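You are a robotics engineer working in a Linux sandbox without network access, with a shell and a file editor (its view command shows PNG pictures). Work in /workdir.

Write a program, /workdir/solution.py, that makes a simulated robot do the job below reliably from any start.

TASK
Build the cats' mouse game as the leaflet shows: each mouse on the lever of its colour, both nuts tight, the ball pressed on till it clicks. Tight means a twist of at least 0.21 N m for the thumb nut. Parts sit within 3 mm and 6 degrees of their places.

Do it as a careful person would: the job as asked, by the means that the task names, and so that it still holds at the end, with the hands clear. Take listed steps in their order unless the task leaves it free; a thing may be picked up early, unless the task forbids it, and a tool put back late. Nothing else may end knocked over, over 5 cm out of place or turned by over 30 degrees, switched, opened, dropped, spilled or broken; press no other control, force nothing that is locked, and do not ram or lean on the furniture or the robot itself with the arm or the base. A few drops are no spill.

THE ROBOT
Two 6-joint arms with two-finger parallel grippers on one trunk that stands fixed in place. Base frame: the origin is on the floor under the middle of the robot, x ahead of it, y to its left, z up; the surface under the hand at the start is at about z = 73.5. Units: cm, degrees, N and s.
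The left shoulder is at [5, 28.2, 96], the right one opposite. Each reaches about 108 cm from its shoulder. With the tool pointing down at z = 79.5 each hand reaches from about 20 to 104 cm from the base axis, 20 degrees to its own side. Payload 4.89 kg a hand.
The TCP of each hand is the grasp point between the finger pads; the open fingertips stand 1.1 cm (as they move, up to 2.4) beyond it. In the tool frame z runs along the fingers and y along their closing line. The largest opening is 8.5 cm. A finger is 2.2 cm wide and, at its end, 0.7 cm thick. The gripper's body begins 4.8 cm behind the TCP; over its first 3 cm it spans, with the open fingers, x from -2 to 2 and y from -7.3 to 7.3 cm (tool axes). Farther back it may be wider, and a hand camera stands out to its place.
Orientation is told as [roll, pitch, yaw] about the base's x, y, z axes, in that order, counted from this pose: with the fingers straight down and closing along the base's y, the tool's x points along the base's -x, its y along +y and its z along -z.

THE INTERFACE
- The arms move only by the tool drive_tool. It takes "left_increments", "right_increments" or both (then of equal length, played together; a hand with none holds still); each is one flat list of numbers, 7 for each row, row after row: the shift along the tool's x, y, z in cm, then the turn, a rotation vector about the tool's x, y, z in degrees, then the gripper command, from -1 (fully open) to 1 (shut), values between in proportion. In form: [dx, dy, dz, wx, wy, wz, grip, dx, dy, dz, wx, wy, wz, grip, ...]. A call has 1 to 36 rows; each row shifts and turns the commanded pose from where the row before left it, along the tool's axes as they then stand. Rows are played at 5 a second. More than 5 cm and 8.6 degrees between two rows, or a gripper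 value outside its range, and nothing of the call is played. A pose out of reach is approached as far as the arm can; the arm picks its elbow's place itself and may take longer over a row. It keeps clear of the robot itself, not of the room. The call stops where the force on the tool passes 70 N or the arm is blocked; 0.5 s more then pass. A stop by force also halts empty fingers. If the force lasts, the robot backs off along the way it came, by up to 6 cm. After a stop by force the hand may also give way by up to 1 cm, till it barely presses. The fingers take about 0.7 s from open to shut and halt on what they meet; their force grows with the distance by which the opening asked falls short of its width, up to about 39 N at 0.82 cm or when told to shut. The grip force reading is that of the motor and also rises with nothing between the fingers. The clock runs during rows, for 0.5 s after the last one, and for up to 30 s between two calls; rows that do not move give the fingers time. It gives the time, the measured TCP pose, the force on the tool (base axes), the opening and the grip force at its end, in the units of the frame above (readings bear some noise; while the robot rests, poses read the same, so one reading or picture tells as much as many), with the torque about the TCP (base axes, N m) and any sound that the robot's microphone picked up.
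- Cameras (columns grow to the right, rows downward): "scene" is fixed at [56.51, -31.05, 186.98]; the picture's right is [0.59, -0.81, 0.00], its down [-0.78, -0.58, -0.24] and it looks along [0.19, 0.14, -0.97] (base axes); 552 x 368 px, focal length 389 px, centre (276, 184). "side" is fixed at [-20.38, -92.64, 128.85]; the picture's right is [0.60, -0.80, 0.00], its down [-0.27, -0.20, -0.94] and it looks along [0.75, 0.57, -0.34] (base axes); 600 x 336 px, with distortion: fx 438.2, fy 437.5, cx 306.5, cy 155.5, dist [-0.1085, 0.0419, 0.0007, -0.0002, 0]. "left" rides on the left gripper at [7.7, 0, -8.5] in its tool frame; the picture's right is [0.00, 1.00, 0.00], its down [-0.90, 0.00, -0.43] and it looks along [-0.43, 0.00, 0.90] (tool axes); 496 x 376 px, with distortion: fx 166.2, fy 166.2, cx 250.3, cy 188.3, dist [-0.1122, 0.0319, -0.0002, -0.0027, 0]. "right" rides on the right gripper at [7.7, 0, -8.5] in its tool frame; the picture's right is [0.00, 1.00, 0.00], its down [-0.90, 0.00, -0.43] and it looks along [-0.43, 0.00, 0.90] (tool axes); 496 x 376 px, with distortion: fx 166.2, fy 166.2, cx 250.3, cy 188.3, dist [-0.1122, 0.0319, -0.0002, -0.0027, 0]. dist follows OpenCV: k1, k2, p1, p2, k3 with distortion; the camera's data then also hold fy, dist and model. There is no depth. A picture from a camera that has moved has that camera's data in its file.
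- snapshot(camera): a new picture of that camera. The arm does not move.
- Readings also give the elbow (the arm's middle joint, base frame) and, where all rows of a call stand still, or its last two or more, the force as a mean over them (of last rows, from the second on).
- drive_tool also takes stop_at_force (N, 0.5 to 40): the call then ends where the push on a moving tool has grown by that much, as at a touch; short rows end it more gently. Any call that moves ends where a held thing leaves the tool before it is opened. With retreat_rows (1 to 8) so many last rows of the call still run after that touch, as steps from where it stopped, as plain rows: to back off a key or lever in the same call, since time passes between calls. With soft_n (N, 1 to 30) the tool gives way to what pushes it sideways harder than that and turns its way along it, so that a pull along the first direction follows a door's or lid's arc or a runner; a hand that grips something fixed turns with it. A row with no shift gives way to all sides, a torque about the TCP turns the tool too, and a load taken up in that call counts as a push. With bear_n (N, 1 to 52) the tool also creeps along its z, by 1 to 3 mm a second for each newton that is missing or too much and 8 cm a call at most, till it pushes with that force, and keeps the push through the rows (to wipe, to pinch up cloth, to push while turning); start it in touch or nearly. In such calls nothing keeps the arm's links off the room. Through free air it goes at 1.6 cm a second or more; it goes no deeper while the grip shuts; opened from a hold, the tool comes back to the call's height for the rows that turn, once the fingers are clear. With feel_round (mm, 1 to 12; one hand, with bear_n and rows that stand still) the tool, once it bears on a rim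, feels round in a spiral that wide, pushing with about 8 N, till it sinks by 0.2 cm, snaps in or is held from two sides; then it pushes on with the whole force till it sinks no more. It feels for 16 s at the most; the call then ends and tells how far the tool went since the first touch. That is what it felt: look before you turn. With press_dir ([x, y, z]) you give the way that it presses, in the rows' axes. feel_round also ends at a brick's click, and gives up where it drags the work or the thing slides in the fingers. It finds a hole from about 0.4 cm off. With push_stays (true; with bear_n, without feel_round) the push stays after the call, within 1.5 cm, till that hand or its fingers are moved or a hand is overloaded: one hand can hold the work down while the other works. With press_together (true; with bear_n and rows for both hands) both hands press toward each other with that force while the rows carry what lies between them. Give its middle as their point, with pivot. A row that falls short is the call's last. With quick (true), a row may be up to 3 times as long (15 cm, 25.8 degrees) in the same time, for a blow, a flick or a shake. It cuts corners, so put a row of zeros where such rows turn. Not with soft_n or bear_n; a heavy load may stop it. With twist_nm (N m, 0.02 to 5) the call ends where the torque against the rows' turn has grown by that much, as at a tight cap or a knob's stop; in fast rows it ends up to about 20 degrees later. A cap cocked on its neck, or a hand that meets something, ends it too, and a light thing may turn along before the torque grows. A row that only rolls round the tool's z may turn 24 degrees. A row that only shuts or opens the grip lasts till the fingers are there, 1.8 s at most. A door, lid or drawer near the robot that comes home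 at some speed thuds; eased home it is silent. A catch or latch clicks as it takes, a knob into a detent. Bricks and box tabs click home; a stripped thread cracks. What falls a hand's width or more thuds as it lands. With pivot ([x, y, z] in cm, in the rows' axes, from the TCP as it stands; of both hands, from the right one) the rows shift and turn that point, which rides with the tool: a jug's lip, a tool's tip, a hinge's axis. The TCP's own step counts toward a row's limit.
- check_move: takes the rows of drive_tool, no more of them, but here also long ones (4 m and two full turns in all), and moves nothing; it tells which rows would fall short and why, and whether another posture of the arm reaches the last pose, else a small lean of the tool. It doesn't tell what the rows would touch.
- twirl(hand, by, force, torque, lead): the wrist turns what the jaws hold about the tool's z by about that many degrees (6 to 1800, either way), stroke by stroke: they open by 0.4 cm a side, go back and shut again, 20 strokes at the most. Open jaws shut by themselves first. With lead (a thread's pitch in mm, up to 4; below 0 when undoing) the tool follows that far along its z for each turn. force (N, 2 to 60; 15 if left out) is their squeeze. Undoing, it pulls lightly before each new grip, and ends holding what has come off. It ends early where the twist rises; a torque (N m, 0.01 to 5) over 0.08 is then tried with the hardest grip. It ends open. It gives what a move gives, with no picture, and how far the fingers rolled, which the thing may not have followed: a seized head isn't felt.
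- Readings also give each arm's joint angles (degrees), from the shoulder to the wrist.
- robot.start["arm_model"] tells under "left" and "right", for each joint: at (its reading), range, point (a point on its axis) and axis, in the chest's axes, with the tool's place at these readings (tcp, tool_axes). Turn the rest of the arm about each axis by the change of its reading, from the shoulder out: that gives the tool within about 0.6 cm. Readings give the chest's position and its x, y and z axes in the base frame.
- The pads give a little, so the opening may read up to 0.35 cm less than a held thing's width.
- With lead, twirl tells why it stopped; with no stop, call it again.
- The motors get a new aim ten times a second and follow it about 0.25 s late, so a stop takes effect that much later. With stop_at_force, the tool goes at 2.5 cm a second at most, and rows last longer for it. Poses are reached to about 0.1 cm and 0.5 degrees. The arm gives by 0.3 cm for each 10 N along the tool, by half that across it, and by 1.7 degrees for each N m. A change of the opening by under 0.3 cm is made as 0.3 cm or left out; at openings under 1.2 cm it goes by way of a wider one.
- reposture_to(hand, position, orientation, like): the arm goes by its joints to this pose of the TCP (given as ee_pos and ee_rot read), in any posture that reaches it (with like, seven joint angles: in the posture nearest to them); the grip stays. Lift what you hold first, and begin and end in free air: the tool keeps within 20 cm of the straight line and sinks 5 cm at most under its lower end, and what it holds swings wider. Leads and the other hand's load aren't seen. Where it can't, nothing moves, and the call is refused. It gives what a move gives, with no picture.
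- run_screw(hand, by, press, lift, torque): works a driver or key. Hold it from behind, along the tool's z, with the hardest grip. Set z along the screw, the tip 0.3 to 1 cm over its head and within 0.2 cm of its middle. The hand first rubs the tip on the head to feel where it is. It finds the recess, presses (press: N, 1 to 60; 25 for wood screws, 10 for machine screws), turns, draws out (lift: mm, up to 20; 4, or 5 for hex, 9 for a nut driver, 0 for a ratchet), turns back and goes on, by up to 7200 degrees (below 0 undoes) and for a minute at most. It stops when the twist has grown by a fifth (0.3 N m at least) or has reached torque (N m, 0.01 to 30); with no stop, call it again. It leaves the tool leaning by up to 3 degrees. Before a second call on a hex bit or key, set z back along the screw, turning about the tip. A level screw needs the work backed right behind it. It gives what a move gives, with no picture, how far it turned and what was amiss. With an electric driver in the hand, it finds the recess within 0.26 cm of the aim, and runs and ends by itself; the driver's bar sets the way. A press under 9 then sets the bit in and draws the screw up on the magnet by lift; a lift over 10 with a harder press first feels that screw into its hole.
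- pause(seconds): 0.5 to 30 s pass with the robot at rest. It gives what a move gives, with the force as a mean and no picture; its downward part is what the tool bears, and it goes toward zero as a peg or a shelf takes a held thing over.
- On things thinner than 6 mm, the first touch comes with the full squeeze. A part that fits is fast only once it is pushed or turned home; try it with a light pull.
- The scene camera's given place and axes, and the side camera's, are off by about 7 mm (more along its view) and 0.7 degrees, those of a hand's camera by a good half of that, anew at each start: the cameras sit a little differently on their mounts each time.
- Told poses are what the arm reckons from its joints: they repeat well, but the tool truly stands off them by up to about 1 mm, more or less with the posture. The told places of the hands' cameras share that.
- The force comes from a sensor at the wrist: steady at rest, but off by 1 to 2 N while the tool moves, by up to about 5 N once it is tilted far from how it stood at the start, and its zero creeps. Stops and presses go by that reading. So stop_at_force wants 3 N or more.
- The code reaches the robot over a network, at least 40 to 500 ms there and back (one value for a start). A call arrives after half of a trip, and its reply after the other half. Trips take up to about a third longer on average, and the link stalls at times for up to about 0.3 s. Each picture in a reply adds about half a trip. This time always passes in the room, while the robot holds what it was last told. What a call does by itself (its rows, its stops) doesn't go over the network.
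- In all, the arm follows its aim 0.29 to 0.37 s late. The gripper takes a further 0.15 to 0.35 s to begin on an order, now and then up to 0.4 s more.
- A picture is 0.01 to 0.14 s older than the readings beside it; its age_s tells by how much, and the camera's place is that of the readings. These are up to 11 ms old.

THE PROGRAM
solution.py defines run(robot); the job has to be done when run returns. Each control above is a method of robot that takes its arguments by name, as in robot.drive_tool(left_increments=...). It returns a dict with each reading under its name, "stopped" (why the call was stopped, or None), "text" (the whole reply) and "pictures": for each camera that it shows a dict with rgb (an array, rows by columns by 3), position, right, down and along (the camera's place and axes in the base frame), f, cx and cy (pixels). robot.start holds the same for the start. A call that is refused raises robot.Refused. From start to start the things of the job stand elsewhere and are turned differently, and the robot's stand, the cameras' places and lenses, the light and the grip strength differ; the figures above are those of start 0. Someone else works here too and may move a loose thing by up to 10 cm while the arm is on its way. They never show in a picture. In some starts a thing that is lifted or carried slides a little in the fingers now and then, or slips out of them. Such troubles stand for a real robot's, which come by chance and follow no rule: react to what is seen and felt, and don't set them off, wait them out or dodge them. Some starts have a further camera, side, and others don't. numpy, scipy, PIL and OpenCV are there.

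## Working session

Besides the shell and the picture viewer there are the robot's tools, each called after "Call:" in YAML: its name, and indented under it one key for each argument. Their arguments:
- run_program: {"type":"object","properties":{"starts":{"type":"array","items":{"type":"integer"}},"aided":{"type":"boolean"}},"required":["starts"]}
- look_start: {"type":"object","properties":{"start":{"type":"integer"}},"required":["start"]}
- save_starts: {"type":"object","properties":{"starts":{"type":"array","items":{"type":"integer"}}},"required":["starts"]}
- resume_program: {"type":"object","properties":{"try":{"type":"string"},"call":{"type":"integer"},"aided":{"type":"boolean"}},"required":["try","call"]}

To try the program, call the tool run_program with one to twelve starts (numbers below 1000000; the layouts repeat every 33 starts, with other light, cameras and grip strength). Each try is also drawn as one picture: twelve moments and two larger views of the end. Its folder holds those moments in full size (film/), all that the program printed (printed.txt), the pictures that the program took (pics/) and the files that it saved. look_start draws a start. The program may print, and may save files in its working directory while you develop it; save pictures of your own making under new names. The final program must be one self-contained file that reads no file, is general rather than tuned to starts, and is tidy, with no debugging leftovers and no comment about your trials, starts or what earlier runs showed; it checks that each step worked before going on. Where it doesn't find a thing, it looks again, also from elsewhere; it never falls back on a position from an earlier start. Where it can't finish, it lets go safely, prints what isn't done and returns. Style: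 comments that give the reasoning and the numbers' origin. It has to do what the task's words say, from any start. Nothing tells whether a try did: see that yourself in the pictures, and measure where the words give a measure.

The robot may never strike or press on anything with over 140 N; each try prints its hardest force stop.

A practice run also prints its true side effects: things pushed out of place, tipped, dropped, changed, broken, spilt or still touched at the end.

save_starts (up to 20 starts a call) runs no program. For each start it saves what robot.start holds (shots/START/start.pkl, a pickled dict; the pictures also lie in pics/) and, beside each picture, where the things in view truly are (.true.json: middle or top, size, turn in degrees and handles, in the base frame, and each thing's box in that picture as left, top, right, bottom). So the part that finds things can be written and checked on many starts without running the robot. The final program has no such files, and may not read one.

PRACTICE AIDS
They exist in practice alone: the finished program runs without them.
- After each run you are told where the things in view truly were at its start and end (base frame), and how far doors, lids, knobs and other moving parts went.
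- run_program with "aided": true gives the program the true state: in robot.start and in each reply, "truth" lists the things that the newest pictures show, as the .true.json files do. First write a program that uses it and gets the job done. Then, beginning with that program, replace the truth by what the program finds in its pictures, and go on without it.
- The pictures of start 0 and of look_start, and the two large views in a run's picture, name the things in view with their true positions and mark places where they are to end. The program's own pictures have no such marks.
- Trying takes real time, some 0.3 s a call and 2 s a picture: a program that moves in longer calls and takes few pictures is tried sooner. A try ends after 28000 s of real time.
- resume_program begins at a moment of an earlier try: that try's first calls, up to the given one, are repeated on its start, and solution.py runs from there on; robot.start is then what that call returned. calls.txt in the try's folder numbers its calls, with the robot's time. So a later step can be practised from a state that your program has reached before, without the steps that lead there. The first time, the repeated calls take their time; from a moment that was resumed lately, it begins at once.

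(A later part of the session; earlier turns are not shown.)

Call:
run_program:
  starts: [0,14,5,7]
  aided: true

```text
start 0: the program ran to its end; ended at 1810 s after 698 calls; force stops 0; side effects: none; picture: runs/028_start0/film.png
truly, at the start (base frame, cm): beech base middle [88.7, -18.0, 83.8], turned -90.0 degrees; red lever middle [91.0, 13.8, 75.7], turned -90.0 degrees; red mouse middle [62.5, -34.4, 74.8], turned -85.0 degrees; yellow lever middle [91.0, 6.3, 75.7], turned -90.0 degrees; yellow mouse middle [79.3, 16.4, 76.6], turned 163.0 degrees; green lever middle [91.0, -42.3, 75.7], turned -90.0 degrees; green mouse middle [64.3, -48.7, 75.7], turned 166.0 degrees; blue lever middle [92.0, -50.1, 75.7], turned 102.0 degrees; blue mouse middle [79.6, 30.4, 75.7], turned -68.0 degrees; keeper bar middle [88.0, 21.5, 75.0], turned 0.0 degrees; back wall middle [88.0, -57.5, 77.1], turned 0.0 degrees; side block middle [63.5, 12.3, 76.7], turned 120.0 degrees; side block middle [74.4, -0.2, 77.1], turned 0.0 degrees; cheese lid middle [72.1, -18.6, 75.0], turned -90.0 degrees; beige sisal drum middle [72.0, 15.8, 76.4], turned -180.0 degrees; teal sisal drum middle [63.2, -55.9, 75.5], turned 96.0 degrees
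truly, at the end (base frame, cm): beech base middle [82.1, -18.1, 83.8], turned -90.0 degrees; red lever middle [80.5, -6.2, 78.6], turned -91.0 degrees; red mouse middle [86.6, -6.3, 80.7], turned -91.0 degrees; yellow lever middle [80.5, -11.1, 78.6], turned -90.0 degrees; yellow mouse middle [86.7, -11.2, 80.7], turned -90.0 degrees; green lever middle [80.4, -16.1, 78.6], turned -90.0 degrees; green mouse middle [86.6, -16.1, 80.7], turned -88.0 degrees; blue lever middle [80.4, -21.1, 78.6], turned -90.0 degrees; blue mouse middle [86.6, -21.2, 80.7], turned -90.0 degrees; keeper bar middle [79.2, -13.6, 79.7], turned -90.0 degrees; back wall middle [90.7, -13.7, 78.6], turned 90.0 degrees; side block middle [86.6, -24.9, 78.6], turned 90.0 degrees; side block middle [86.7, -2.4, 78.6], turned -90.0 degrees; cheese lid middle [86.6, -13.6, 82.0], turned -90.0 degrees; beige sisal drum middle [80.0, -32.2, 77.9], turned -150.0 degrees; teal sisal drum middle [80.0, -32.2, 81.9], turned 127.0 degrees
Setback: the beige drum is not where it was.
Setback: the pink ball was not gripped as planned.

start 14: the program ran to its end; ended at 2143 s after 993 calls; force stops 0; side effects: mg ball on the floor; picture: runs/028_start14/film.png
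truly, at the start (base frame, cm): beech base middle [93.7, -8.0, 83.8], turned -90.0 degrees; red lever middle [96.0, 23.8, 75.7], turned -90.0 degrees; red mouse middle [68.2, -21.9, 75.7], turned -7.0 degrees; yellow lever middle [96.0, 16.3, 75.7], turned -90.0 degrees; yellow mouse middle [68.9, 16.7, 75.7], turned 147.0 degrees; green lever middle [96.0, -32.3, 75.7], turned -90.0 degrees; green mouse middle [67.9, -39.9, 74.8], turned 89.0 degrees; blue lever middle [96.0, -39.8, 75.7], turned -90.0 degrees; blue mouse middle [83.2, 16.3, 76.6], turned -90.0 degrees; keeper bar middle [93.3, 36.8, 75.0], turned -21.0 degrees; back wall middle [103.4, -46.3, 77.1], turned 7.0 degrees; side block middle [69.0, -6.9, 76.7], turned -129.0 degrees; side block middle [79.4, 9.8, 77.1], turned 0.0 degrees; cheese lid middle [77.1, -8.6, 75.0], turned -90.0 degrees; beige sisal drum middle [75.8, 43.9, 75.5], turned 83.0 degrees; teal sisal drum middle [68.7, -48.6, 75.5], turned -15.0 degrees
truly, at the end (base frame, cm): beech base middle [78.8, -8.1, 83.8], turned -91.0 degrees; red lever middle [77.2, 4.0, 78.6], turned -90.0 degrees; red mouse middle [83.4, 4.1, 80.7], turned -90.0 degrees; yellow lever middle [77.3, -1.0, 78.6], turned -91.0 degrees; yellow mouse middle [83.5, -1.1, 80.7], turned -91.0 degrees; green lever middle [77.1, -6.0, 78.6], turned -90.0 degrees; green mouse middle [83.3, -5.9, 80.7], turned -91.0 degrees; blue lever middle [77.1, -11.1, 78.6], turned -91.0 degrees; blue mouse middle [83.4, -11.2, 80.7], turned -91.0 degrees; keeper bar middle [75.9, -3.5, 79.7], turned -91.0 degrees; back wall middle [87.5, -3.7, 78.6], turned 89.0 degrees; side block middle [83.6, 7.6, 78.6], turned 89.0 degrees; side block middle [83.2, -15.0, 78.6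], turned -91.0 degrees; cheese lid middle [83.5, -3.6, 82.0], turned -91.0 degrees; beige sisal drum middle [76.6, -22.0, 85.9], turned 68.0 degrees; teal sisal drum middle [76.6, -22.0, 81.9], turned 0.0 degrees
Setback: the pink ball was not gripped as planned.
Setback: the ball did not click.
Setback: the pink ball was not found.
Setback: the pink ball was not found.
Setback: the pink ball was not found.
Setback: the pink ball was not found.
Traceback (most recent call last):
  File "solution.py", line 1978, in run
    try: f(robot)
         ~^^^^^^^
  File "solution.py", line 1919, in run
    builder.persist(builder.build_in, step)
    ~~~~~~~~~~~~~~~^^^^^^^^^^^^^^^^^^^^^^^^
  File "solution.py", line 1909, in persist
    raise Setback("there were too many setbacks")
<run_path>.Setback: there were too many setbacks

start 5: the program ran to its end; ended at 853 s after 406 calls; force stops 0; side effects: none; picture: runs/028_start5/film.png
truly, at the start (base frame, cm): beech base middle [88.7, -18.0, 83.8], turned -90.0 degrees; red lever middle [90.1, 14.7, 75.7], turned 90.0 degrees; red mouse middle [63.8, -22.4, 75.7], turned -157.0 degrees; yellow lever middle [91.0, 6.3, 75.7], turned -90.0 degrees; yellow mouse middle [87.0, 33.2, 75.7], turned -46.0 degrees; green lever middle [68.8, -37.5, 75.7], turned -89.0 degrees; green mouse middle [78.2, -48.3, 76.6], turned -90.0 degrees; blue lever middle [91.0, -49.8, 75.7], turned -90.0 degrees; blue mouse middle [78.2, 6.3, 76.6], turned -90.0 degrees; keeper bar middle [88.0, 21.5, 75.0], turned 0.0 degrees; back wall middle [88.0, -57.5, 77.1], turned 0.0 degrees; side block middle [68.9, -0.2, 77.1], turned 0.0 degrees; side block middle [63.1, -6.9, 76.2], turned -178.0 degrees; cheese lid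 middle [72.1, -18.6, 75.0], turned -90.0 degrees; beige sisal drum middle [71.0, 8.0, 76.4], turned -90.0 degrees; teal sisal drum middle [69.4, -44.6, 76.4], turned -118.0 degrees
truly, at the end (base frame, cm): beech base middle [82.3, -18.2, 83.8], turned -90.0 degrees; red lever middle [80.6, -6.2, 78.6], turned -91.0 degrees; red mouse middle [86.8, -6.4, 80.7], turned -91.0 degrees; yellow lever middle [80.6, -11.3, 78.6], turned -90.0 degrees; yellow mouse middle [86.8, -11.3, 80.7], turned -88.0 degrees; green lever middle [80.6, -16.1, 78.6], turned -91.0 degrees; green mouse middle [82.1, -26.0, 77.2], turned 144.0 degrees; blue lever middle [80.6, -21.3, 78.6], turned -90.0 degrees; blue mouse middle [78.2, 6.3, 76.6], turned -90.0 degrees; keeper bar middle [79.3, -13.6, 79.7], turned -91.0 degrees; back wall middle [88.0, -57.5, 77.1], turned 0.0 degrees; side block middle [77.7, 38.1, 76.2], turned 0.0 degrees; side block middle [63.1, -6.9, 76.2], turned -178.0 degrees; cheese lid middle [83.8, -77.9, 74.1], turned -180.0 degrees; beige sisal drum middle [71.0, 8.0, 76.4], turned -90.0 degrees; teal sisal drum middle [69.4, -44.6, 76.4], turned -118.0 degrees
Setback: the blue lever is not in the fingers.
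Setback: the yellow mouse is not in the fingers.
Setback: the green mouse is not in the fingers.
Setback: the fingers have no room at the green mouse.
Setback: the fingers have no room at the green mouse.
Setback: the fingers have no room at the green mouse.
Setback: the fingers have no room at the green mouse.
Setback: the fingers have no room at the green mouse.
Traceback (most recent call last):
  File "solution.py", line 1978, in run
    try: f(robot)
         ~^^^^^^^
  File "solution.py", line 1919, in run
    builder.persist(builder.build_in, step)
    ~~~~~~~~~~~~~~~^^^^^^^^^^^^^^^^^^^^^^^^
  File "solution.py", line 1909, in persist
    raise Setback("there were too many setbacks")
<run_path>.Setback: there were too many setbacks

start 7: the program ran to its end; ended at 1689 s after 670 calls; force stops 0; side effects: none; picture: runs/028_start7/film.png
truly, at the start (base frame, cm): beech base middle [88.7, -18.0, 83.8], turned -90.0 degrees; red lever middle [91.0, 13.8, 75.7], turned -90.0 degrees; red mouse middle [71.2, -36.3, 76.6], turned 19.0 degrees; yellow lever middle [91.0, 6.3, 75.7], turned -90.0 degrees; yellow mouse middle [78.4, 32.6, 75.7], turned -175.0 degrees; green lever middle [91.0, -42.3, 75.7], turned -90.0 degrees; green mouse middle [78.6, -52.0, 76.6], turned -73.0 degrees; blue lever middle [95.5, -49.9, 75.7], turned 82.0 degrees; blue mouse middle [77.0, 26.9, 76.6], turned -96.0 degrees; keeper bar middle [88.0, 21.5, 75.0], turned 0.0 degrees; back wall middle [88.0, -57.5, 77.1], turned 0.0 degrees; side block middle [63.4, -23.8, 76.2], turned 92.0 degrees; side block middle [74.4, -0.2, 77.1], turned 0.0 degrees; cheese lid middle [72.1, -18.6, 75.0], turned -90.0 degrees; beige sisal drum middle [68.6, 19.5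, 76.4], turned -9.0 degrees; teal sisal drum middle [71.9, -46.3, 76.4], turned -103.0 degrees
truly, at the end (base frame, cm): beech base middle [82.1, -18.6, 83.8], turned -91.0 degrees; red lever middle [80.6, -6.6, 78.6], turned -91.0 degrees; red mouse middle [86.8, -6.7, 80.7], turned -91.0 degrees; yellow lever middle [80.5, -11.5, 78.6], turned -91.0 degrees; yellow mouse middle [86.7, -11.6, 80.7], turned -90.0 degrees; green lever middle [80.5, -16.6, 78.6], turned -91.0 degrees; green mouse middle [86.7, -16.7, 80.7], turned -90.0 degrees; blue lever middle [80.4, -21.6, 78.6], turned -91.0 degrees; blue mouse middle [86.5, -21.8, 80.7], turned -89.0 degrees; keeper bar middle [79.2, -14.0, 79.7], turned -91.0 degrees; back wall middle [90.7, -14.4, 78.6], turned 89.0 degrees; side block middle [86.5, -25.4, 78.6], turned 89.0 degrees; side block middle [86.9, -2.9, 78.6], turned 89.0 degrees; cheese lid middle [86.6, -14.2, 82.0], turned -91.0 degrees; beige sisal drum middle [79.8, -32.6, 85.9], turned -57.0 degrees; teal sisal drum middle [79.9, -32.6, 81.9], turned -90.0 degrees
Setback: the pink ball was not gripped as planned.
Setback: the pink ball was not gripped as planned.
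Setback: the pink ball was not gripped as planned.
```

```bash
cd /workdir; for s in 0 14 7; do echo "--- $s"; awk '/===== step \(.ball/{f=1} f' runs/028_start$s/log.txt | cut -c1-260; done
```

```text
--- 0
[639] ===== step ('ball', 'pink') t=1688
[643] plan pink ball [ 64.58 -19.87  75.32] merit 0.74 lean 74 flat False None
[646] take pink ball right angles [  1.96 -20.07 115.11] shift [ 0.01 -0.01 -0.01] 0.6deg merit 0.91
[649]    width 3.55 4.0 off [ 0.08  0.06 -0.02] [-0.23  0.04 -0.19] F [-0.9 -2.5  0.7] None
[651] SETBACK the pink ball was not gripped as planned
[655] base [ 82.09 -18.14  74.38] [-0.41 -0.07 -0.45] [0.78]
[659] plan pink ball [ 64.58 -19.84  75.28] merit 0.68 lean 74 flat False None
[662] take pink ball right angles [  0.89  19.17 -64.  ] shift [ 0.02 -0.01  0.04] 0.1deg merit 0.96
[665]    width 3.76 4.0 off [-0.05  0.12  0.03] [-0.12  0.28 -0.47] F [-1.2 -2.2  0.5] None
[667]    set down [ 0.05  0.09 -0.53] True
[673] plan pink ball [ 72.02 -44.04  76.78] merit 0.92 lean 0 flat True 0.1
[676] take pink ball right angles [  0.15  -0.14 -15.06] shift [ 0.    0.01 -0.01] 0.2deg merit 0.95
[679]    width 3.76 4.0 off [0.02 0.1  0.05] [ 0.05  0.16 -0.24] F [-0.5  0.4  0.8] None
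[683]    line up [ 0.08 -0.01 -1.37] [0.29 0.29 0.61] held [-0.12  0.04  0.13] [0.03 0.35 0.  ] base 0.08 [-0.24  0.42 -0.23] sup [0.7  0.67]
[685]    line up [-0.06  0.01 -0.03] [-0.1  -0.29  0.18] held [-0.11  0.05  0.11] [0.09 0.65 0.01] base 0.07 [-0.26  0.45 -0.21] sup [0.68 0.64]
[688]    slip on [ 0.04  0.01 -0.02] [ 0.26 -0.13 -0.01] 0.84
[694]    press 10 [-0.05  0.06 -0.17] [-0.3  0.5  9.2] None
[695]    press 18 [-0.05  0.06 -0.26] [-2.3  0.2 16.6] snap
[698]    seated [-0.08 -0.09 -0.24] [ 0.03 -0.53 -0.01] off 0.28 sup 0.91 0.67 base [ 82.05 -18.16  74.5 ] [-0.38  0.51 -0.19]
--- 14
[581] ===== step ('ball', 'pink') t=1485
[585] plan pink ball [ 78.52 -34.33  76.23] merit 0.66 lean 75 flat True None
[588] take pink ball right angles [  -1.09   55.08 -103.55] shift [-0.   -0.02 -0.02] 0.5deg merit 0.96
[591]    width 3.74 4.0 off [0.04 0.16 0.02] [ 0.08  0.27 -0.49] F [-2.5 -0.9  0.7] None
[593]    set down [ 0.07 -0.   -0.58] False
[599] plan pink ball [ 76.75 -34.3   76.79] merit 0.91 lean 0 flat True 0.0
[602] take pink ball right angles [ 0.06  0.02 -0.11] shift [-0.   -0.   -0.01] 0.1deg merit 0.92
[605]    width 3.56 4.0 off [ 0.07 -0.04 -0.03] [0.04 0.12 0.11] F [-1.1  0.4  0.2] None
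[607] SETBACK the pink ball was not gripped as planned
[611] base [78.84 -8.04 74.51] [-0.28  0.11 -0.94] [0.73]
[615] plan pink ball [ 76.76 -34.29  76.81] merit 0.93 lean 0 flat True 0.2
[618] take pink ball right angles [  0.18   0.01 -44.99] shift [-0. -0. -0.] 0.1deg merit 0.93
[621]    width 3.67 4.0 off [-0.01 -0.02  0.04] [ 0.02  0.01 -0.21] F [0.  0.7 2.4] None
[625]    line up [-0.27  0.02 -1.05] [-0.02  0.43 -0.08] held [-0.12  0.01  0.08] [-0.01 -0.03 -0.  ] base 0.17 [-0.21  0.2  -1.04] sup [0.73 0.6 ]
[627]    line up [-0.   -0.01 -0.01] [ 0.28 -0.19 -0.03] held [-0.12  0.02  0.08] [ 0.1   0.11 -0.01] base 0.18 [-0.23  0.21 -1.02] sup [0.73 0.61]
[630]    slip on [ 0.01  0.   -0.01] [ 0.16  0.33 -0.01] 0.87
[636]    press 10 [-0.05  0.07 -2.46] [-0.7  0.1 -0.1] None
[637]    press 18 [-0.17 -0.   -4.04] [-6.6 -1.2 19.2] None
[638]    press 26 [-0.2  -0.   -4.05] [-9.6 -2.9 25.7] None
[639]    press 34 [-0.15  0.02 -4.08] [-10.1  -2.8  33.4] None
[640]    press 42 [-0.16  0.02 -4.09] [-11.2  -2.8  42.6] None
[641]    press 50 [-0.16  0.02 -4.09] [-12.5  -3.2  49.9] None
[643] SETBACK the ball did not click
[647] base [78.83 -8.04 74.53] [-0.06  0.28 -0.7 ] [0.84]
[681] base [78.78 -8.05 74.45] [-0.16  0.06 -0.86] [0.79]
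[711] base [78.8  -8.05 74.44] [-0.12  0.08 -0.82] [0.8]
[711] SETBACK the pink ball was not found
[715] base [78.86 -8.04 74.47] [-0.28 -0.1  -0.93] [0.78]
[745] base [78.8  -8.05 74.45] [-0.15  0.06 -0.85] [0.8]
[775] base [78.8  -8.05 74.43] [-0.18  0.04 -0.87] [0.79]
[805] base [78.79 -8.05 74.45] [-0.16  0.06 -0.85] [0.79]
[805] SETBACK the pink ball was not found
[809] base [78.86 -8.02 74.49] [-0.26  0.07 -0.92] [0.73]
[839] base [78.79 -8.06 74.46] [-0.2   0.08 -0.89] [0.79]
[869] base [78.79 -8.04 74.45] [-0.15  0.07 -0.85] [0.8]
[899] base [78.81 -8.07 74.44] [-0.21  0.08 -0.87] [0.79]
[899] SETBACK the pink ball was not found
[903] base [78.84 -8.05 74.49] [-0.28 -0.08 -0.94] [0.76]
[933] base [78.81 -8.05 74.45] [-0.16  0.07 -0.85] [0.8]
[963] base [78.79 -8.06 74.45] [-0.16  0.12 -0.85] [0.8]
[993] base [78.81 -8.05 74.44] [-0.21  0.06 -0.9 ] [0.81]
[993] SETBACK the pink ball was not found
--- 7
[579] ===== step ('ball', 'pink') t=1506
[583] plan pink ball [ 63.24 -28.57  75.35] merit 0.60 lean 75 flat True None
[586] take pink ball right angles [ -2.31  20.05 -62.46] shift [ 0.03 -0.01 -0.01] 0.3deg merit 0.98
[589]    width 3.57 4.0 off [-0.03  0.05  0.07] [-0.08  0.04 -0.32] F [0.8 0.  1.3] None
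[591] SETBACK the pink ball was not gripped as planned
[595] base [ 82.09 -18.68  74.42] [-0.19 -0.02 -1.07] [0.76]
[599] plan pink ball [ 63.06 -28.65  75.35] merit 0.87 lean 75 flat True None
[602] take pink ball right angles [  6.02  44.8  -56.65] shift [ 0.05  0.   -0.01] 0.8deg merit 0.97
[605]    width 3.59 4.0 off [-0.03 -0.04  0.06] [ 0.23 -0.03  0.24] F [0.1 0.9 0. ] None
[607] SETBACK the pink ball was not gripped as planned
[611] base [ 82.07 -18.69  74.48] [-0.28  0.   -1.08] [0.75]
[615] plan pink ball [ 63.08 -28.65  75.34] merit 0.81 lean 75 flat True None
[618] take pink ball right angles [ -5.22 -20.02 120.03] shift [ 0.01  0.   -0.03] 0.7deg merit 0.83
[621]    width 3.59 4.0 off [-0.05  0.01 -0.08] [-0.16 -0.22  0.09] F [0.  0.2 1.1] None
[623] SETBACK the pink ball was not gripped as planned
[627] base [ 82.06 -18.68  74.43] [-0.15 -0.19 -1.22] [0.75]
[631] plan pink ball [ 63.08 -28.67  75.34] merit 0.71 lean 75 flat True None
[634] take pink ball right angles [ -0.29 -45.08 119.55] shift [-0.03  0.   -0.03] 0.3deg merit 0.89
[637]    width 3.76 4.0 off [0.03 0.01 0.09] [-0.09  0.22 -0.18] F [0.1 0.6 0.3] None
[639]    set down [ 0.03  0.07 -0.44] False
[645] plan pink ball [ 71.71 -46.19  76.8 ] merit 0.93 lean 0 flat True 0.0
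[648] take pink ball right angles [  0.05  -0.06 -15.05] shift [ 0.01  0.01 -0.01] 0.1deg merit 0.96
[651]    width 3.76 4.0 off [ 0.08  0.   -0.02] [ 0.05 -0.06 -0.45] F [0.4 0.3 0.4] None
[655]    line up [-0.03  0.05 -1.42] [-0.08  0.84  0.03] held [-0.13  0.02 -0.01] [-0.15 -0.43 -0.  ] base 0.07 [-0.07  0.21 -1.09] sup [0.74 0.73]
[657]    line up [0.07 0.01 0.08] [-0.43  0.25  0.08] held [-0.13  0.02 -0.01] [-0.13 -0.38  0.  ] base 0.08 [-0.12  0.28 -1.09] sup [0.73 0.73]
[660]    slip on [ 0.02  0.01 -0.  ] [ 0.15 -0.32 -0.  ] 0.9
[666]    press 10 [-0.01 -0.02 -0.05] [-0.6  0.8  9.7] None
[667]    press 18 [-0.05  0.01 -0.17] [-1.8  0.6 17.5] snap
[670]    seated [-0.06  0.01 -0.09] [-0.27 -0.57 -0.1 ] off 0.13 sup 0.92 0.70 base [ 81.97 -18.69  74.46] [-0.06  0.23 -1.  ]
```

View /workdir/runs/028_start0/film.png

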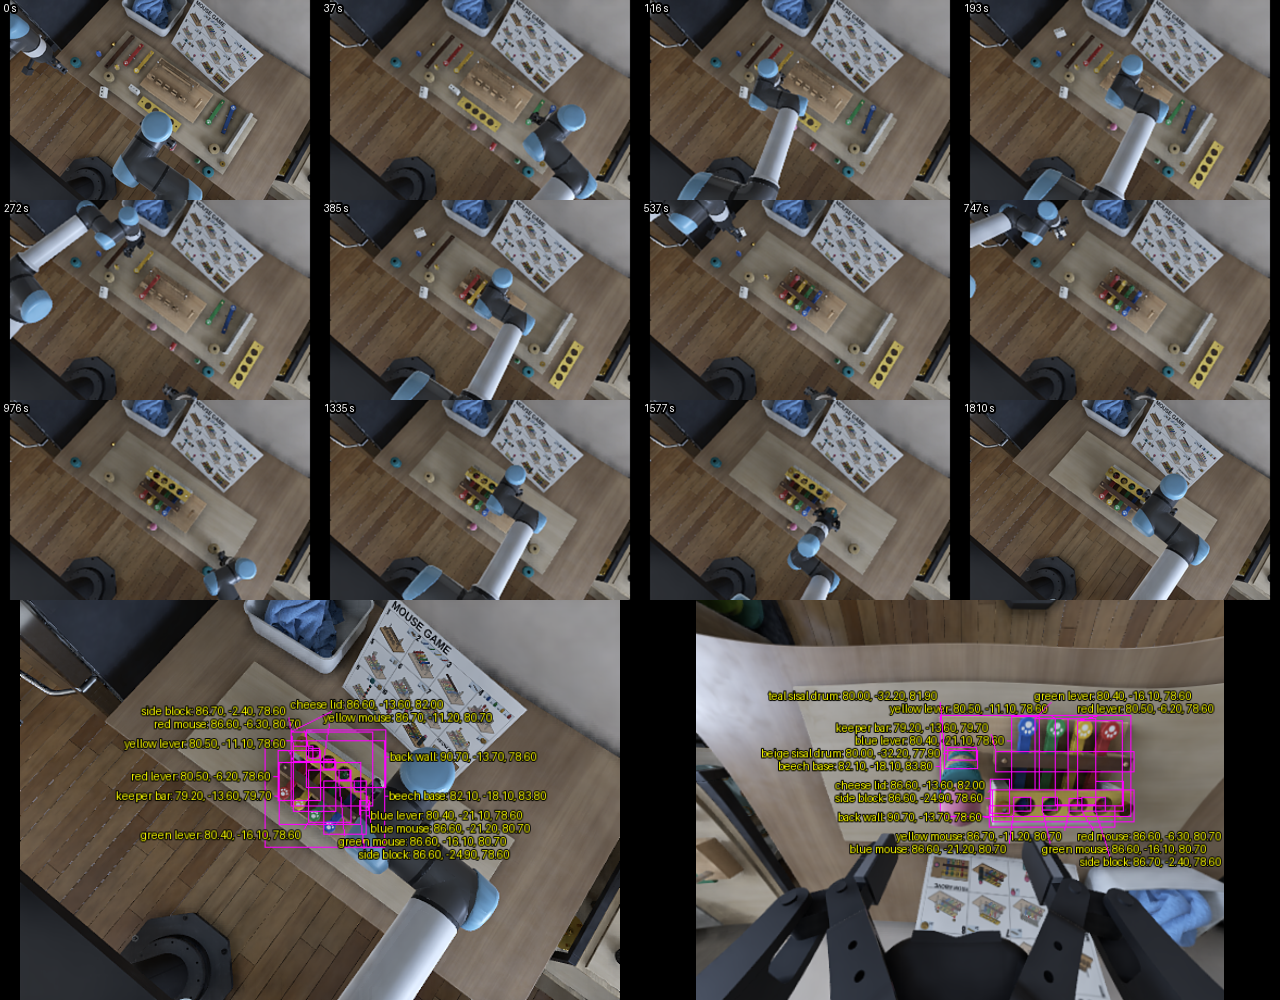

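```bash
cd /workdir && python3 lg.py 028_start14 620 643 150; cat tmp/v4.py; ls runs/028_start14/ runs/028_start14/film
```

```text
620 drive r 9 [-0.   -0.01  4.5  -0.    0.    0.  ] {'stop_at_force': 4} t1576.0 [ 76.74 -34.29  78.03] [  0.1  -0.3 -44.8] w 5.62 F [-0.4  0.4  0.2]  
621 drive r 2 [0. 0. 0. 0. 0. 0.] {} t1577.6 [ 76.77 -34.27  78.05] [  0.2   0.  -45.2] w 3.67 F [0.  0.7 2.4]  
622 drive r 17 [ 11.16   4.26 -21.39   0.5   -0.    55.94] {} t1581.9 [ 76.63 -21.87  99.33] [  -0.2    0.  -100.8] w 3.67 F [-0.4  0.1 -0.6]  
623 snap right
624 drive r 10 [  0.    -0.01   0.1   -0.06  -0.36 -70.  ] {} t1584.9 [ 76.63 -21.87  99.22] [ -0.1  -0.2 -31. ] w 3.67 F [-0.4  0.6 -0.3]  
625 snap right
626 drive r 2 [ 0.24 -0.11  1.05  0.24  0.35  0.08] {} t1586.6 [ 76.34 -21.84  98.19] [ -0.5   0.  -31. ] w 3.67 F [-0.9  0.4 -0.1]  
627 snap right
628 drive r 1 [-0.01 -0.01  0.01 -0.34 -0.01  0.03] {} t1588.2 [ 76.34 -21.84  98.19] [  0.    0.2 -31. ] w 3.67 F [-0.4  0.6 -0.1]  
629 drive r 10 [-0.01 -0.    1.5   0.    0.    0.  ] {} t1591.0 [ 76.34 -21.81  96.8 ] [ -0.1   0.1 -31. ] w 3.67 F [-0.2  0.9  1.6]  
630 snap right
631 drive r 2 [0. 0. 0. 0. 0. 0.] {} t1592.9 [ 76.33 -21.82  96.71] [ -0.1   0.2 -31. ] w 5.65 F [-0.1  0.9 -0.1]  
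632 drive r 4 [ 0.03 -0.02 -5.   -0.    0.    0.  ] {} t1594.5 [ 76.33 -21.8  101.71] [  0.    0.1 -31. ] w 5.65 F [-0.4  0.7 -0.6]  
633 drive r 2 [0. 0. 0. 0. 0. 0.] {} t1596.2 [ 76.33 -21.79 101.7 ] [ -0.1   0.1 -31. ] w 0.0 F [-0.2  0.5 -0.8]  
634 drive r 1 [-0.23  0.09  0.64 -0.2  -0.29  0.  ] {} t1597.2 [ 76.58 -21.88 101.08] [ -0.1   0.2 -31. ] w 0.0 F [-0.4  0.6 -0.2]  
635 drive r 8 [0.  0.  1.9 0.  0.  0. ] {'stop_at_force': 4} t1599.6 [ 76.58 -21.87  99.15] [ -0.1   0.1 -31. ] w 0.0 F [-0.5  0.  -0.5]  
636 drive r 5 [0. 0. 0. 0. 0. 0.] {'bear_n': 10} t1601.3 [ 76.56 -21.87  97.04] [ -0.1   0.2 -31. ] w 0.0 F [-0.7  0.1 -0.1]  
637 drive r 5 [0. 0. 0. 0. 0. 0.] {'bear_n': 18} t1603.1 [ 76.44 -21.94  95.46] [ -0.1  -0.2 -31. ] w 0.0 F [-6.6 -1.2 19.2]  
638 drive r 5 [0. 0. 0. 0. 0. 0.] {'bear_n': 26} t1604.9 [ 76.41 -21.94  95.45] [ -0.2  -0.3 -31.1] w 0.0 F [-9.6 -2.9 25.7]  
639 drive r 5 [0. 0. 0. 0. 0. 0.] {'bear_n': 34} t1606.6 [ 76.46 -21.92  95.42] [ -0.2  -0.4 -31.1] w 0.0 F [-10.1  -2.8  33.4]  
640 drive r 5 [0. 0. 0. 0. 0. 0.] {'bear_n': 42} t1608.4 [ 76.45 -21.92  95.41] [  0.1  -0.6 -31.1] w 0.0 F [-11.2  -2.8  42.6]  
641 drive r 5 [0. 0. 0. 0. 0. 0.] {'bear_n': 50} t1610.2 [ 76.45 -21.92  95.41] [  0.2  -0.7 -31.1] w 0.0 F [-12.5  -3.2  49.9]  
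642 drive r 8 [-0.16  0.08 -7.04 -0.1   0.2   0.05] {} t1612.5 [ 76.69 -21.89  99.91] [  0.2  -0.1 -31.1] w 0.0 F [-0.3  0.4 -0.3]  
643 drive r 2 [0. 0. 0. 0. 0. 0.] {} t1614.7 [ 76.69 -21.88  99.89] [  0.2  -0.1 -31.1] w 8.53 F [-0.1  0.5 -0.7]  
import sys; sys.path.insert(0,'/workdir')
from lg import *
from dims import overlay
from ortho import stack
run=sys.argv[1]; ns=[int(a) for a in sys.argv[2].split(',')]; crop=tuple(map(int,sys.argv[3].split(','))); k=float(sys.argv[4]); per=int(sys.argv[5]); raw=len(sys.argv)>6
ims=[]
for v in getviews(run,ns):
    S=scene_of(v.state); im=np.ascontiguousarray(overlay(v,[] if raw else S.bodies(near=v.tool[:3,3],radius=25),k,crop=crop)); cv2.putText(im,f'{v.n}',(3,15),0,.5,(255,255,255)); ims.append(im)
stack([ims[i:i+per] for i in range(0,len(ims),per)],'a')
runs/028_start14/:
calls.txt
film
film.png
log.txt
marks.pkl
pics
printed.txt
solution.py
views

runs/028_start14/film:
00_0s.png
01_61s.png
02_130s.png
03_214s.png
04_307s.png
05_479s.png
06_664s.png
07_1035s.png
08_1243s.png
09_1533s.png
10_1792s.png
11_2143s.png
```

```bash
cd /workdir && python3 tmp/v4.py 028_start14 623,625,627,630 150,130,350,330 2.5 2; grep -n "drum" -A12 runs/028_start14/log.txt | tail -60 | cut -c1-220; tail -n +630 runs/028_start14/calls.txt | head -14 | cut -c1-200
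```

```text
156:[475] ===== step ('drum', 'beige') t=1248
157:[479] plan beige drum [ 81.68 -50.19  76.36] merit 0.77 lean 0 flat True 2.5
158:[482] take beige drum right angles [  0.13 -44.66 -45.09] shift [0.03 0.01 0.01] 0.3deg merit 0.78
159-[485]    width 5.0 5.2 off [-0.06  0.01  0.  ] [-0.21  0.24 -0.08] F [-0.6 -1.2  1.4] None
160-[487]    line up [-0.23 -0.3  -1.35] [ 0.04 -0.68  0.02] held [-0.09 -0.   -0.11] [-0.04  0.61  0.04] base 0.09 [-0.38  0.11 -0.96] sup [0.7  0.86]
161-[489]    line up [ 0.01 -0.01 -0.02] [ 0.27 -0.   -0.48] held [-0.08 -0.01 -0.11] [-0.05  0.71  0.04] base 0.08 [-0.44  0.08 -0.99] sup [0.7  0.86]
162-[491]    lower 4 [-0.02  0.19 15.9 ] F [-1.1 -0.3  2.4] M [ 0.05 -0.1  -0.13] True
163-[492]    lower 10 [-0.02  0.18 15.9 ] F [-1.6 -0.5  4.2] M [ 0.01 -0.1  -0.17] True
164-[493]    feel [0.18 0.4  7.86] F [-1.2 -0.7  1.2] ['the right tool went since the first touch: [0.22, 0.24, -8.04]']
165-[494]    lower 4 [0.18 0.44 5.92] F [-1.6 -1.1  0.6] M [ 0.06 -0.12 -0.14] True
166-[495]    lower 10 [ 0.12  0.4  -0.15] F [-0.1  0.2  5.9] M [ 0.17 -0.29 -0.19] False
167-[498]    seated [ 0.03  0.16 -0.16] [ 1.65 -0.74 -0.01] off 0.33 sup 0.85 0.70 base [78.77 -8.3  74.49] [-0.44 -0.06 -0.96]
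168-[502]    seated [-0.06  0.03 -0.04] [ 0.02 -0.01 -0.02] off 0.08 sup 0.72 0.70 base [78.87 -8.12 74.47] [-0.16 -0.14 -0.89]
169:[502] ===== step ('drum', 'teal') t=1316
170:[506] plan teal drum [ 68.7  -48.58  75.45] merit 0.88 lean 0 flat True 2.3
171:[509] take teal drum right angles [  0.19 -44.97 -15.13] shift [0. 0. 0.] 0.1deg merit 0.80
172-[512]    width 5.18 5.2 off [ 0.14 -0.03 -0.03] [0.01 0.03 0.09] F [-0.8 -1.5  1.8] None
173-[514]    line up [-0.32 -0.03 -1.58] [-0.09 -0.51  0.05] held [-0.08 -0.01 -0.15] [-0.03  0.61  0.02] base 0.05 [-0.13 -0.17 -0.95] sup [0.7  0.77]
174-[516]    line up [ 0.    0.02 -0.06] [ 0.2  -0.14 -0.03] held [-0.07 -0.01 -0.17] [-0.11  0.56  0.1 ] base 0.06 [-0.15 -0.16 -0.99] sup [0.71 0.79]
175-[518]    lower 4 [-0.09  0.14 12.13] F [-0.8 -1.5  3.2] M [0.2  0.13 0.12] True
176-[519]    lower 10 [-0.1   0.14 12.13] F [-0.6 -2.5  4.6] M [0.23 0.15 0.18] True
177-[520]    feel [0.22 0.08 4.07] F [ 1.1 -0.4  2.3] ['the right tool went since the first touch: [0.35, -0.06, -8.06]']
178-[521]    lower 4 [0.25 0.14 0.1 ] F [-0.7 -1.9  2.6] M [0.2  0.05 0.16] True
179-[524]    seated [-0.07  0.03 -0.08] [ 0.21  0.07 -0.13] off 0.12 sup 0.86 0.71 base [78.79 -8.07 74.47] [-0.19 -0.11 -0.89]
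180:[524] ===== step ('drum', 'beige') t=1366
181:[529] plan beige drum [75.78 43.89 75.44] merit 0.81 lean 0 flat True 2.1
182:[532] take beige drum left angles [  0.06 -40.31  14.96] shift [-0.04  0.02  0.  ] 0.3deg merit 0.67
183-[535]    width 5.11 5.2 off [ 0.04 -0.06  0.05] [-0.04 -0.11  0.26] F [-1.3  1.9  0.5] None
184-[537]    line up [-0.08 -0.04 -1.76] [ 0.06  0.12 -0.02] held [-0.07  0.02 -0.05] [-0.15 -0.16  0.13] base 0.05 [-0.12 -0.33 -0.83] sup [0.76 0.79]
185-[539]    line up [-0.17 -0.05 -0.07] [ 0.09 -0.88 -0.06] held [-0.17  0.03 -0.01] [-0.16  0.71  0.15] base 0.05 [-0.1  -0.46 -0.84] sup [0.75 0.84]
186-[541]    lower 4 [0.14 0.01 0.15] F [-0.6  2.6  1.1] M [-0.29 -0.06 -0.28] True
187-[544]    seated [-0.05  0.04 -0.02] [ 0.65 -0.32  0.02] off 0.09 sup 0.75 0.74 base [78.79 -8.03 74.48] [-0.14 -0.22 -0.84]
188:[544] ===== step ('drum', 'teal') t=1408
189:[548] plan teal drum [69.38 27.11 75.94] merit 0.90 lean 12 flat False None
190:[551] take teal drum left angles [ 0.18 -6.29  0.18] shift [-0.04  0.02  0.04] 0.6deg merit 0.93
191-[554]    width 5.18 5.2 off [-0.04 -0.   -0.06] [ 0.2  -0.19 -0.18] F [-1.3  0.2  3.8] None
192-[556]    set down [0.11 0.07 0.01] True
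193:[562] plan teal drum [74.89 19.79 76.38] merit 0.85 lean 0 flat True 0.5
194:[568] take teal drum right angles [ 0.   -9.96 29.99] shift [-0.05  0.    0.  ] 0.0deg merit 0.86
195-[571]    width 5.18 5.2 off [0.05 0.04 0.04] [-0.05  0.24  0.3 ] F [-0.6  0.4  0.6] None
196-[573]    SLID [ 0.2   0.01 -0.5 ] [ 0.18 -3.98 -0.03] 0.64 0.84
197-[573]    line up [ 0.04  0.07 -1.65] [-0.01  4.56 -0.34] held [-0.    0.    0.02] [ 0.02  0.   -0.  ] base 0.08 [-0.24 -0.   -0.93] sup [0.71 0.71]
198-[575]    line up [ 0.02 -0.03 -0.  ] [ 0.14  0.01 -0.04] held [-0.    0.    0.02] [ 0.01  0.04 -0.  ] base 0.1 [-0.25  0.08 -0.93] sup [0.71 0.71]
199-[577]    lower 4 [0.1  0.09 1.64] F [-1.  -0.2 -0.4] M [ 0.02 -0.07  0.02] True
200-[578]    lower 10 [-0.03  0.07  0.11] F [-1.9 -0.7  8.3] M [ 0.04 -0.12  0.  ] False
201-[581]    seated [-0.09  0.05 -0.08] [-0.03 -0.24 -0.18] off 0.15 sup 0.79 0.69 base [78.81 -8.08 74.49] [-0.1   0.14 -0.84]
202-[581] ===== step ('ball', 'pink') t=1485
203-[585] plan pink ball [ 78.52 -34.33  76.23] merit 0.66 lean 75 flat True None
204-[588] take pink ball right angles [  -1.09   55.08 -103.55] shift [-0.   -0.02 -0.02] 0.5deg merit 0.96
205-[591]    width 3.74 4.0 off [0.04 0.16 0.02] [ 0.08  0.27 -0.49] F [-2.5 -0.9  0.7] None
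206-[593]    set down [ 0.07 -0.   -0.58] False
630 1591.1 s snapshot
631 1592.9 s drive_tool
632 1594.5 s drive_tool
633 1596.2 s drive_tool
634 1597.2 s drive_tool
635 1599.6 s drive_tool
636 1601.3 s drive_tool
637 1603.1 s drive_tool
638 1604.9 s drive_tool
639 1606.6 s drive_tool
640 1608.4 s drive_tool
641 1610.2 s drive_tool
642 1612.5 s drive_tool
643 1614.7 s drive_tool
```

View /workdir/tmp/a.png

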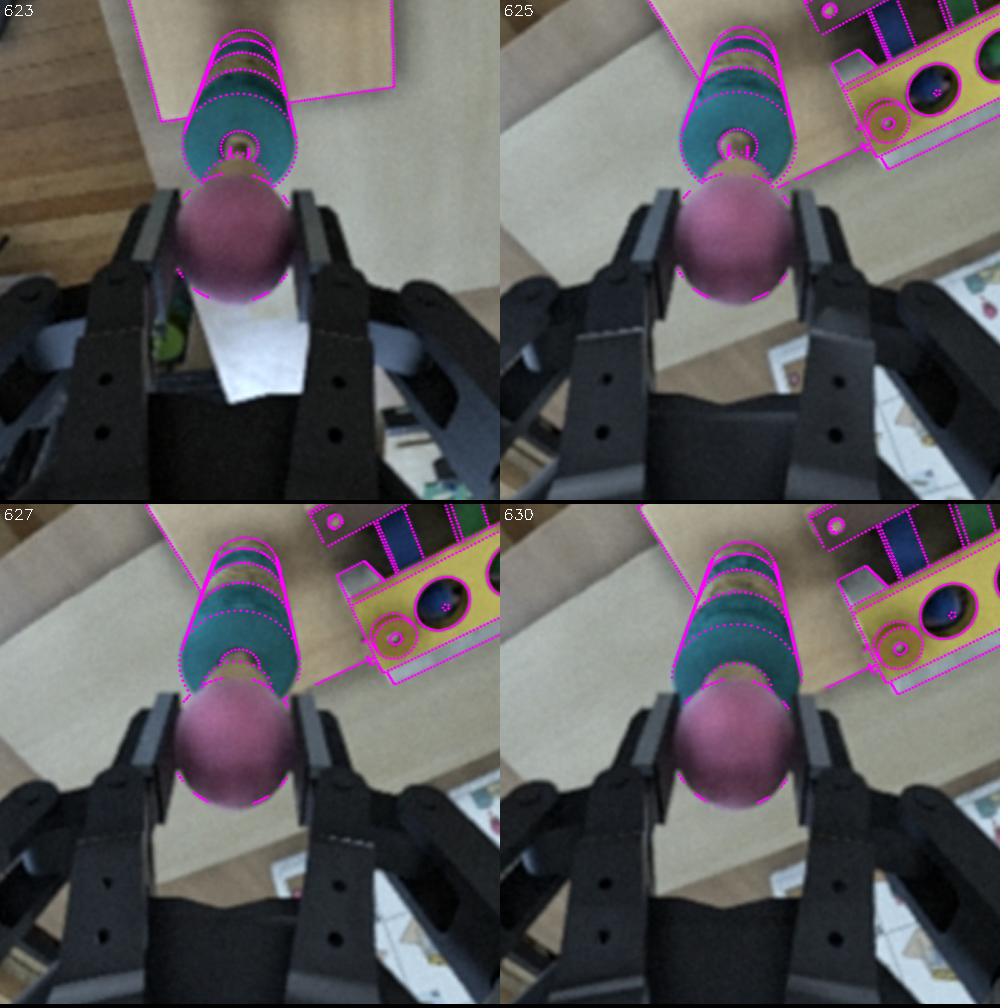

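```bash
cd /workdir && cat lg.py dims.py | head -120; grep -h "thread\|twirl" runs/028_start*/log.txt | cut -c1-200
```

```text
import pickle,sys
from core import *
np.set_printoptions(precision=2,suppress=True,linewidth=220)
def loadlog(run): return pickle.load(open(f'/workdir/runs/{run}/marks.pkl','rb'))
def view_of(run,entry,cams=None):
    n,_,k,e=entry; p=dict(e['picture']); p['rgb']=cv2.imread(f'/workdir/runs/{run}/views/{n}.png')[:,:,::-1].copy()
    a=e['state']['arms'][0 if k['camera']=='left' else 1]
    if cams is not None and k['camera'] in cams: c=cams[k['camera']]
    else:
        c=Camera(); c.error=a[2].copy(); c.woods=[a[3]]*9 if a[3] is not None else []
        if cams is not None: cams[k['camera']]=c
    v=View(p,c,e['opening']); v.n=n; v.hand=k['camera']; v.state=e['state']; v.truth=e.get('truth'); return v
def getviews(run,ns):
    M,L=loadlog(run); D={l[0]:l for l in L}; cams={}
    return [view_of(run,D[n],cams) for n in ns]
def scene_of(st):
    S=Scene()
    for p,v in zip((S.base,*S.parts),st['parts']): p.T,p.held,p.on_base,p.flat,p.merit=v
    S.board.T=st['board']; return S
if __name__=='__main__':
    M,L=loadlog(sys.argv[1]); a,b=int(sys.argv[2]),int(sys.argv[3])
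    for n,name,k,e in L:
        if a<=n<=b:
            if name=='snapshot': print(n,'snap',k['camera']); continue
            h=k.get('hand') or ('left' if 'left_increments' in k else 'right'); rows=np.reshape(k.get(h+'_increments',[0]*7),(-1,7))
            print(n,name[:5],h[0],len(rows),rows[:,:6].sum(0),{x:y for x,y in k.items() if 'incr' not in x},f"t{e['time']:.1f}",np.array(e[h+'_ee_pos']),np.array(e[h+'_ee_rot']),'w',e[h+'_width'],'F',np.array(e[h+'_ft_force']),(e['stopped'] or '')[:int(sys.argv[4]) if len(sys.argv)>4 else 0],e.get('sound',''))
from core import *
def upright(x,y,z=0): return pose((x,y,z))
def base(d):
    s=Shape()
    s.box((-d['px'],d['px']),(-d['py'],d['py']),(0,d['pz']),foot=0.3)
    c=d['mid']
    spans=[(c+k*5-d['bw'],c+k*5+d['bw']) for k in(-1,0,1)]+[(c+d['e0'],c+d['e1']),(c-d['e1'],c-d['e0'])]
    for y in spans:
        for x in((d['bx']-d['bo'],d['bx']-d['bi']),(d['bx']+d['bi'],d['bx']+d['bo'])): s.box(x,y,(1.2,d['bz']),foot=0)
    for k in(-1,1):
        s.lathe([(d['kr'],4.4),(d['kr'],d['kz'])],upright(d['bx'],c+k*d['ky']),foot=0)
        s.lathe([(d['sr'],1.2),(d['sr'],d['sz'])],upright(d['sx'],c+k*d['sy']),foot=0)
        s.lathe([(d['tr'],d['sz']),(d['tr'],d['tz'])],upright(d['sx'],c+k*d['sy']),foot=0)
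        for j in(-1,1): s.lathe([(d['dr'],1.2),(d['dr'],d['dz'])],upright(d['sx']+j*d['dx'],c+k*d['sy']),foot=0)
        s.box((d['w1'],d['w2']),sorted((c+k*d['wy0'],c+k*d['wy1'])),(1.2,d['wz']),foot=0)
    s.box((d['r0'],d['r1']),(c-d['ry'],c+d['ry']),(1.2,d['rz']),foot=0)
    s.box((d['w0'],d['w1']),(c-d['wy'],c+d['wy']),(1.2,d['wz']),foot=0)
    s.box((d['w2'],d['w3']),(c-d['wy1'],c+d['wy1']),(1.2,d['wz']),foot=0)
    s.lathe([(d['Pr'],1.2),(d['Pr'],d['Pz'])],upright(d['Px'],d['Py']),foot=0)
    s.lathe([(d['Qr'],d['Pz']),(d['Qr'],d['Qz'])],upright(d['Px'],d['Py']),foot=0)
    return s
D={}
D['base']=dict(px=10,py=18,pz=1.2,mid=4.4,bw=1.4,e0=8.6,e1=12.5,bx=-3,bo=1.2,bi=.45,bz=4.4,kr=.4,kz=6.0,ky=11.2,sr=.3,sz=8,tr=.4,tz=9.5,sx=4.5,sy=11.2,dr=.25,dz=2.2,dx=1.8,
 w0=7.1,w1=7.6,w2=9.5,w3=10,wy=9.5,wy0=12.6,wy1=13.1,wz=2.2,r0=5.4,r1=6.6,ry=9.5,rz=2.7,Pr=.7,Pz=17.5,Px=-2,Py=-14,Qr=.4,Qz=18.8)
def lid(d):
    s=Shape().box((-d['x'],d['x']),(-d['y'],d['y']),(0,d['z']),foot=.3)
    for y in(-7.5,-2.5,2.5,7.5): s.hole((0,y*d['pitch']/5,d['z']),d['R'])
    for y in(-1,1): s.hole((0,y*d['hy'],d['z']),d['r'])
    return s
D['lid']=dict(x=2.8,y=12.8,z=1.2,R=1.8,r=.5,hy=11.2,pitch=5)
def overlay(view,bodies,scale=3,crop=None,others=()):
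    im=cv2.resize(view.rgb[:,:,::-1],None,fx=scale,fy=scale,interpolation=cv2.INTER_CUBIC)
    im=np.ascontiguousarray(np.clip(im*(215./np.percentile(view.rgb,98)),0,255).astype(np.uint8)); allp=[]
    for b in bodies:
        rows=outline(b,view,[*bodies,*others]); uv=view.project(apply(b.pose_in(view),rows[:,:3])); allp.append(uv)
        for p in (uv+.5)*scale-.5: cv2.circle(im,(int(p[0]*16),int(p[1]*16)),12,(255,0,255),-1,cv2.LINE_AA,4)
    if crop is None: return im
    if isinstance(crop,int):
        a=np.vstack(allp)
        if not len(a): return im[:10,:10]
        crop=(*np.maximum(a.min(0)-crop,0),*(a.max(0)+crop))
    x0,y0,x1,y1=[int(v*scale) for v in crop]; return im[y0:y1,x0:x1]
def refine(make,d,body,views,others=(),blurs=(1.5,1,.7,.7),fixed=(),also=(),cameras=()):
    for blur in blurs:
        body.shape=make(d); fit([body,*also],views,others,(blur,),cameras)
        names=[k for k in d if k not in fixed]; s0=body.shape
        # index rows through the weight-free copies
        Js=[];rs=[];ws=[]
        alt=[]
        for k in names:
            e=dict(d);e[k]+=1e-5; s=make(e)
            if s.edges.shape!=s0.edges.shape or s.skin.shape!=s0.skin.shape: e[k]-=2e-5; s=make(e); sg=-1
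            else: sg=1
            alt.append(sg*np.r_[s.edges[:,:3]-s0.edges[:,:3],s.skin[:,:3]-s0.skin[:,:3]]/1e-5)
        alt=np.array(alt)
        from scipy.spatial import cKDTree
        tree=cKDTree(np.r_[s0.edges[:,:3],s0.skin[:,:3]])
        for v in views:
            rows=outline(body,v,[*also,*others])
            if len(rows)<4: continue
            t=Trace(body,v,rows,np.ceil(2*blur+1)); gap,w,pts,slope=t.residuals(blur); T=body.pose_in(v)
            idx=tree.query(rows[:,:3])[1]
            J=np.einsum('kni,ni->nk',alt[:,idx],slope@T[:3,:3])
            Js.append(np.c_[J,slope,np.radians(np.cross(pts-T[:3,3],slope))]);rs.append(gap);ws.append(w)
        J=np.vstack(Js);r=np.concatenate(rs);w=np.concatenate(ws)
        N=(J.T*w)@J+np.diag(np.r_[np.full(len(names),1/.3**2),body.slack**-2.]); x=np.linalg.solve(N,(J.T*w)@r); sd=np.sqrt(np.diag(np.linalg.inv(N)))
        for k,dx in zip(names,x): d[k]+=1.3*dx
    body.shape=make(d)
    print(' '.join(f'{k}={d[k]:.2f}'+('?' if s>.03 else '') for k,s in zip(names,sd)),'| rms',round(np.sqrt(np.average(r*r,weights=w)),2),'sup',round(body.support,2),np.round(body.T[:3,3],2),round(heading(body.T),2),round(angle(body.T[:3,2],Z),1))
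def lever(d):
    s=Shape().box((d['x0'],d['x1']),(-d['y'],d['y']),(0,d['z']),foot=.3)
    s.lathe([(d['R'],d['z']),(d['R'],d['pz'])],upright(d['px'],0))
    s.lathe([(d['r'],d['z']),(d['r'],d['gz'])],upright(d['gx'],0),own=False,foot=0)
    s.lathe([(d['ar'],-d['al']),(d['ar'],d['al'])],pose((d['ax'],0,d['az']),turn(X,90)),own=False)
    return s
D['lever']=dict(x0=-8,x1=8.3,y=.9,z=1.2,R=1.5,pz=1.7,px=-6.8,r=.3,gz=2.7,gx=6.7,ar=.3,al=2.1,ax=-1,az=.6)
def block(d):
    s=Shape().box((-d['x'],d['x']),(-d['y'],d['y']),(0,d['z']),foot=.3)
    s.hole((0,0,d['z']),d['R'])
    for x in(-1,1): s.hole((x*d['hx'],0,d['z']),d['r'])
    return s
D['block']=dict(x=2.8,y=1.2,z=5.5,R=.45,r=.35,hx=1.8)
def wall(d): return Shape().box((-d['x'],d['x']),(-d['y'],d['y']),(0,d['z']),foot=.3)
D['wall']=dict(x=.8,y=12.5,z=5.5)
def keeper(d):
    s=Shape().box((-d['x'],d['x']),(-d['y'],d['y']),(0,d['z']),foot=.3)
    for y in(-1,1): s.hole((0,y*d['hy'],d['z']),d['r'])
    return s
D['keeper']=dict(x=1.2,y=12.5,z=1.2,r=.45,hy=11.3)
def drum(d): return Shape().lathe([(d['R'],0),(d['R'],d['z'])],foot=.3).hole((0,0,d['z']),d['r'])
D['drum']=dict(R=2.6,z=4,r=.85); D['nut']=dict(R=1.3,z=1.0,r=.4)
def pads(d):
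    s=Shape()
    for k in(-1,1): s.box((d['x0'],d['x1']),sorted((k*d['y0']+d['c'],k*d['y1']+d['c'])),(d['z0'],d['z1']),foot=0)
[462]    thread [0. 0. 0.] 0.82 [-0.04 -0.15  0.78]
[468]    twirl [-0.06 -0.18  0.24] [  -0.8    0.2 -129.5] ['fingers rolled: 1030.0', 'strokes: 7']
[473]    twirl [-0.   -0.1  -0.11] [ -0.5   0.4 -33.4] ['fingers rolled: 972.0', 'strokes: 8', 'stopped: the twist at the wrist rose to the torque asked for']
[515]    thread [0. 0. 0.] 0.7 [-0.13  0.01  0.64]
[521]    twirl [-0.09  0.04  0.09] [   0.3   -0.2 -149.3] ['fingers rolled: 1050.0', 'strokes: 7']
[526]    twirl [-0.13  0.01 -0.23] [ -0.3  -0.2 -11. ] ['fingers rolled: 966.0', 'strokes: 8', 'stopped: the twist at the wrist rose to the torque asked for']
[424]    thread [0. 0. 0.] 0.75 [-0.11  0.    0.66]
[430]    twirl [-0.17  0.08 -0.02] [  -1.    -0.1 -170. ] ['fingers rolled: 1070.0', 'strokes: 7']
[435]    twirl [-0.05  0.02 -0.22] [ 0.2  1.9 -1.1] ['fingers rolled: 935.0', 'strokes: 8', 'stopped: the twist at the wrist rose to the torque asked for']
[460]    thread [0. 0. 0.] 0.62 [0.05 0.1  0.55]
[466]    twirl [ 0.03  0.06 -0.16] [  -0.8   -0.5 -141. ] ['fingers rolled: 1040.0', 'strokes: 7']
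[471]    twirl [-0.04  0.06 -0.32] [ -0.    1.  -34.5] ['fingers rolled: 982.0', 'strokes: 8', 'stopped: the twist at the wrist rose to the torque asked for']
[424]    thread [0. 0. 0.] 0.81 [-0.22 -0.07  0.74]
[430]    twirl [-0.1  -0.04  0.35] [  -0.1    0.4 -130.3] ['fingers rolled: 1030.0', 'strokes: 7']
[435]    twirl [-0.11 -0.05  0.02] [  0.1   0.6 -45.2] ['fingers rolled: 976.0', 'strokes: 8', 'stopped: the twist at the wrist rose to the torque asked for']
[459]    thread [0. 0. 0.] 0.68 [0.07 0.11 0.62]
[465]    twirl [0.08 0.11 0.16] [  -0.2   -0.5 -149.9] ['fingers rolled: 1050.0', 'strokes: 7']
[470]    twirl [ 0.07  0.08 -0.12] [ -0.2   0.3 -17. ] ['fingers rolled: 971.0', 'strokes: 8', 'stopped: the twist at the wrist rose to the torque asked for']
```

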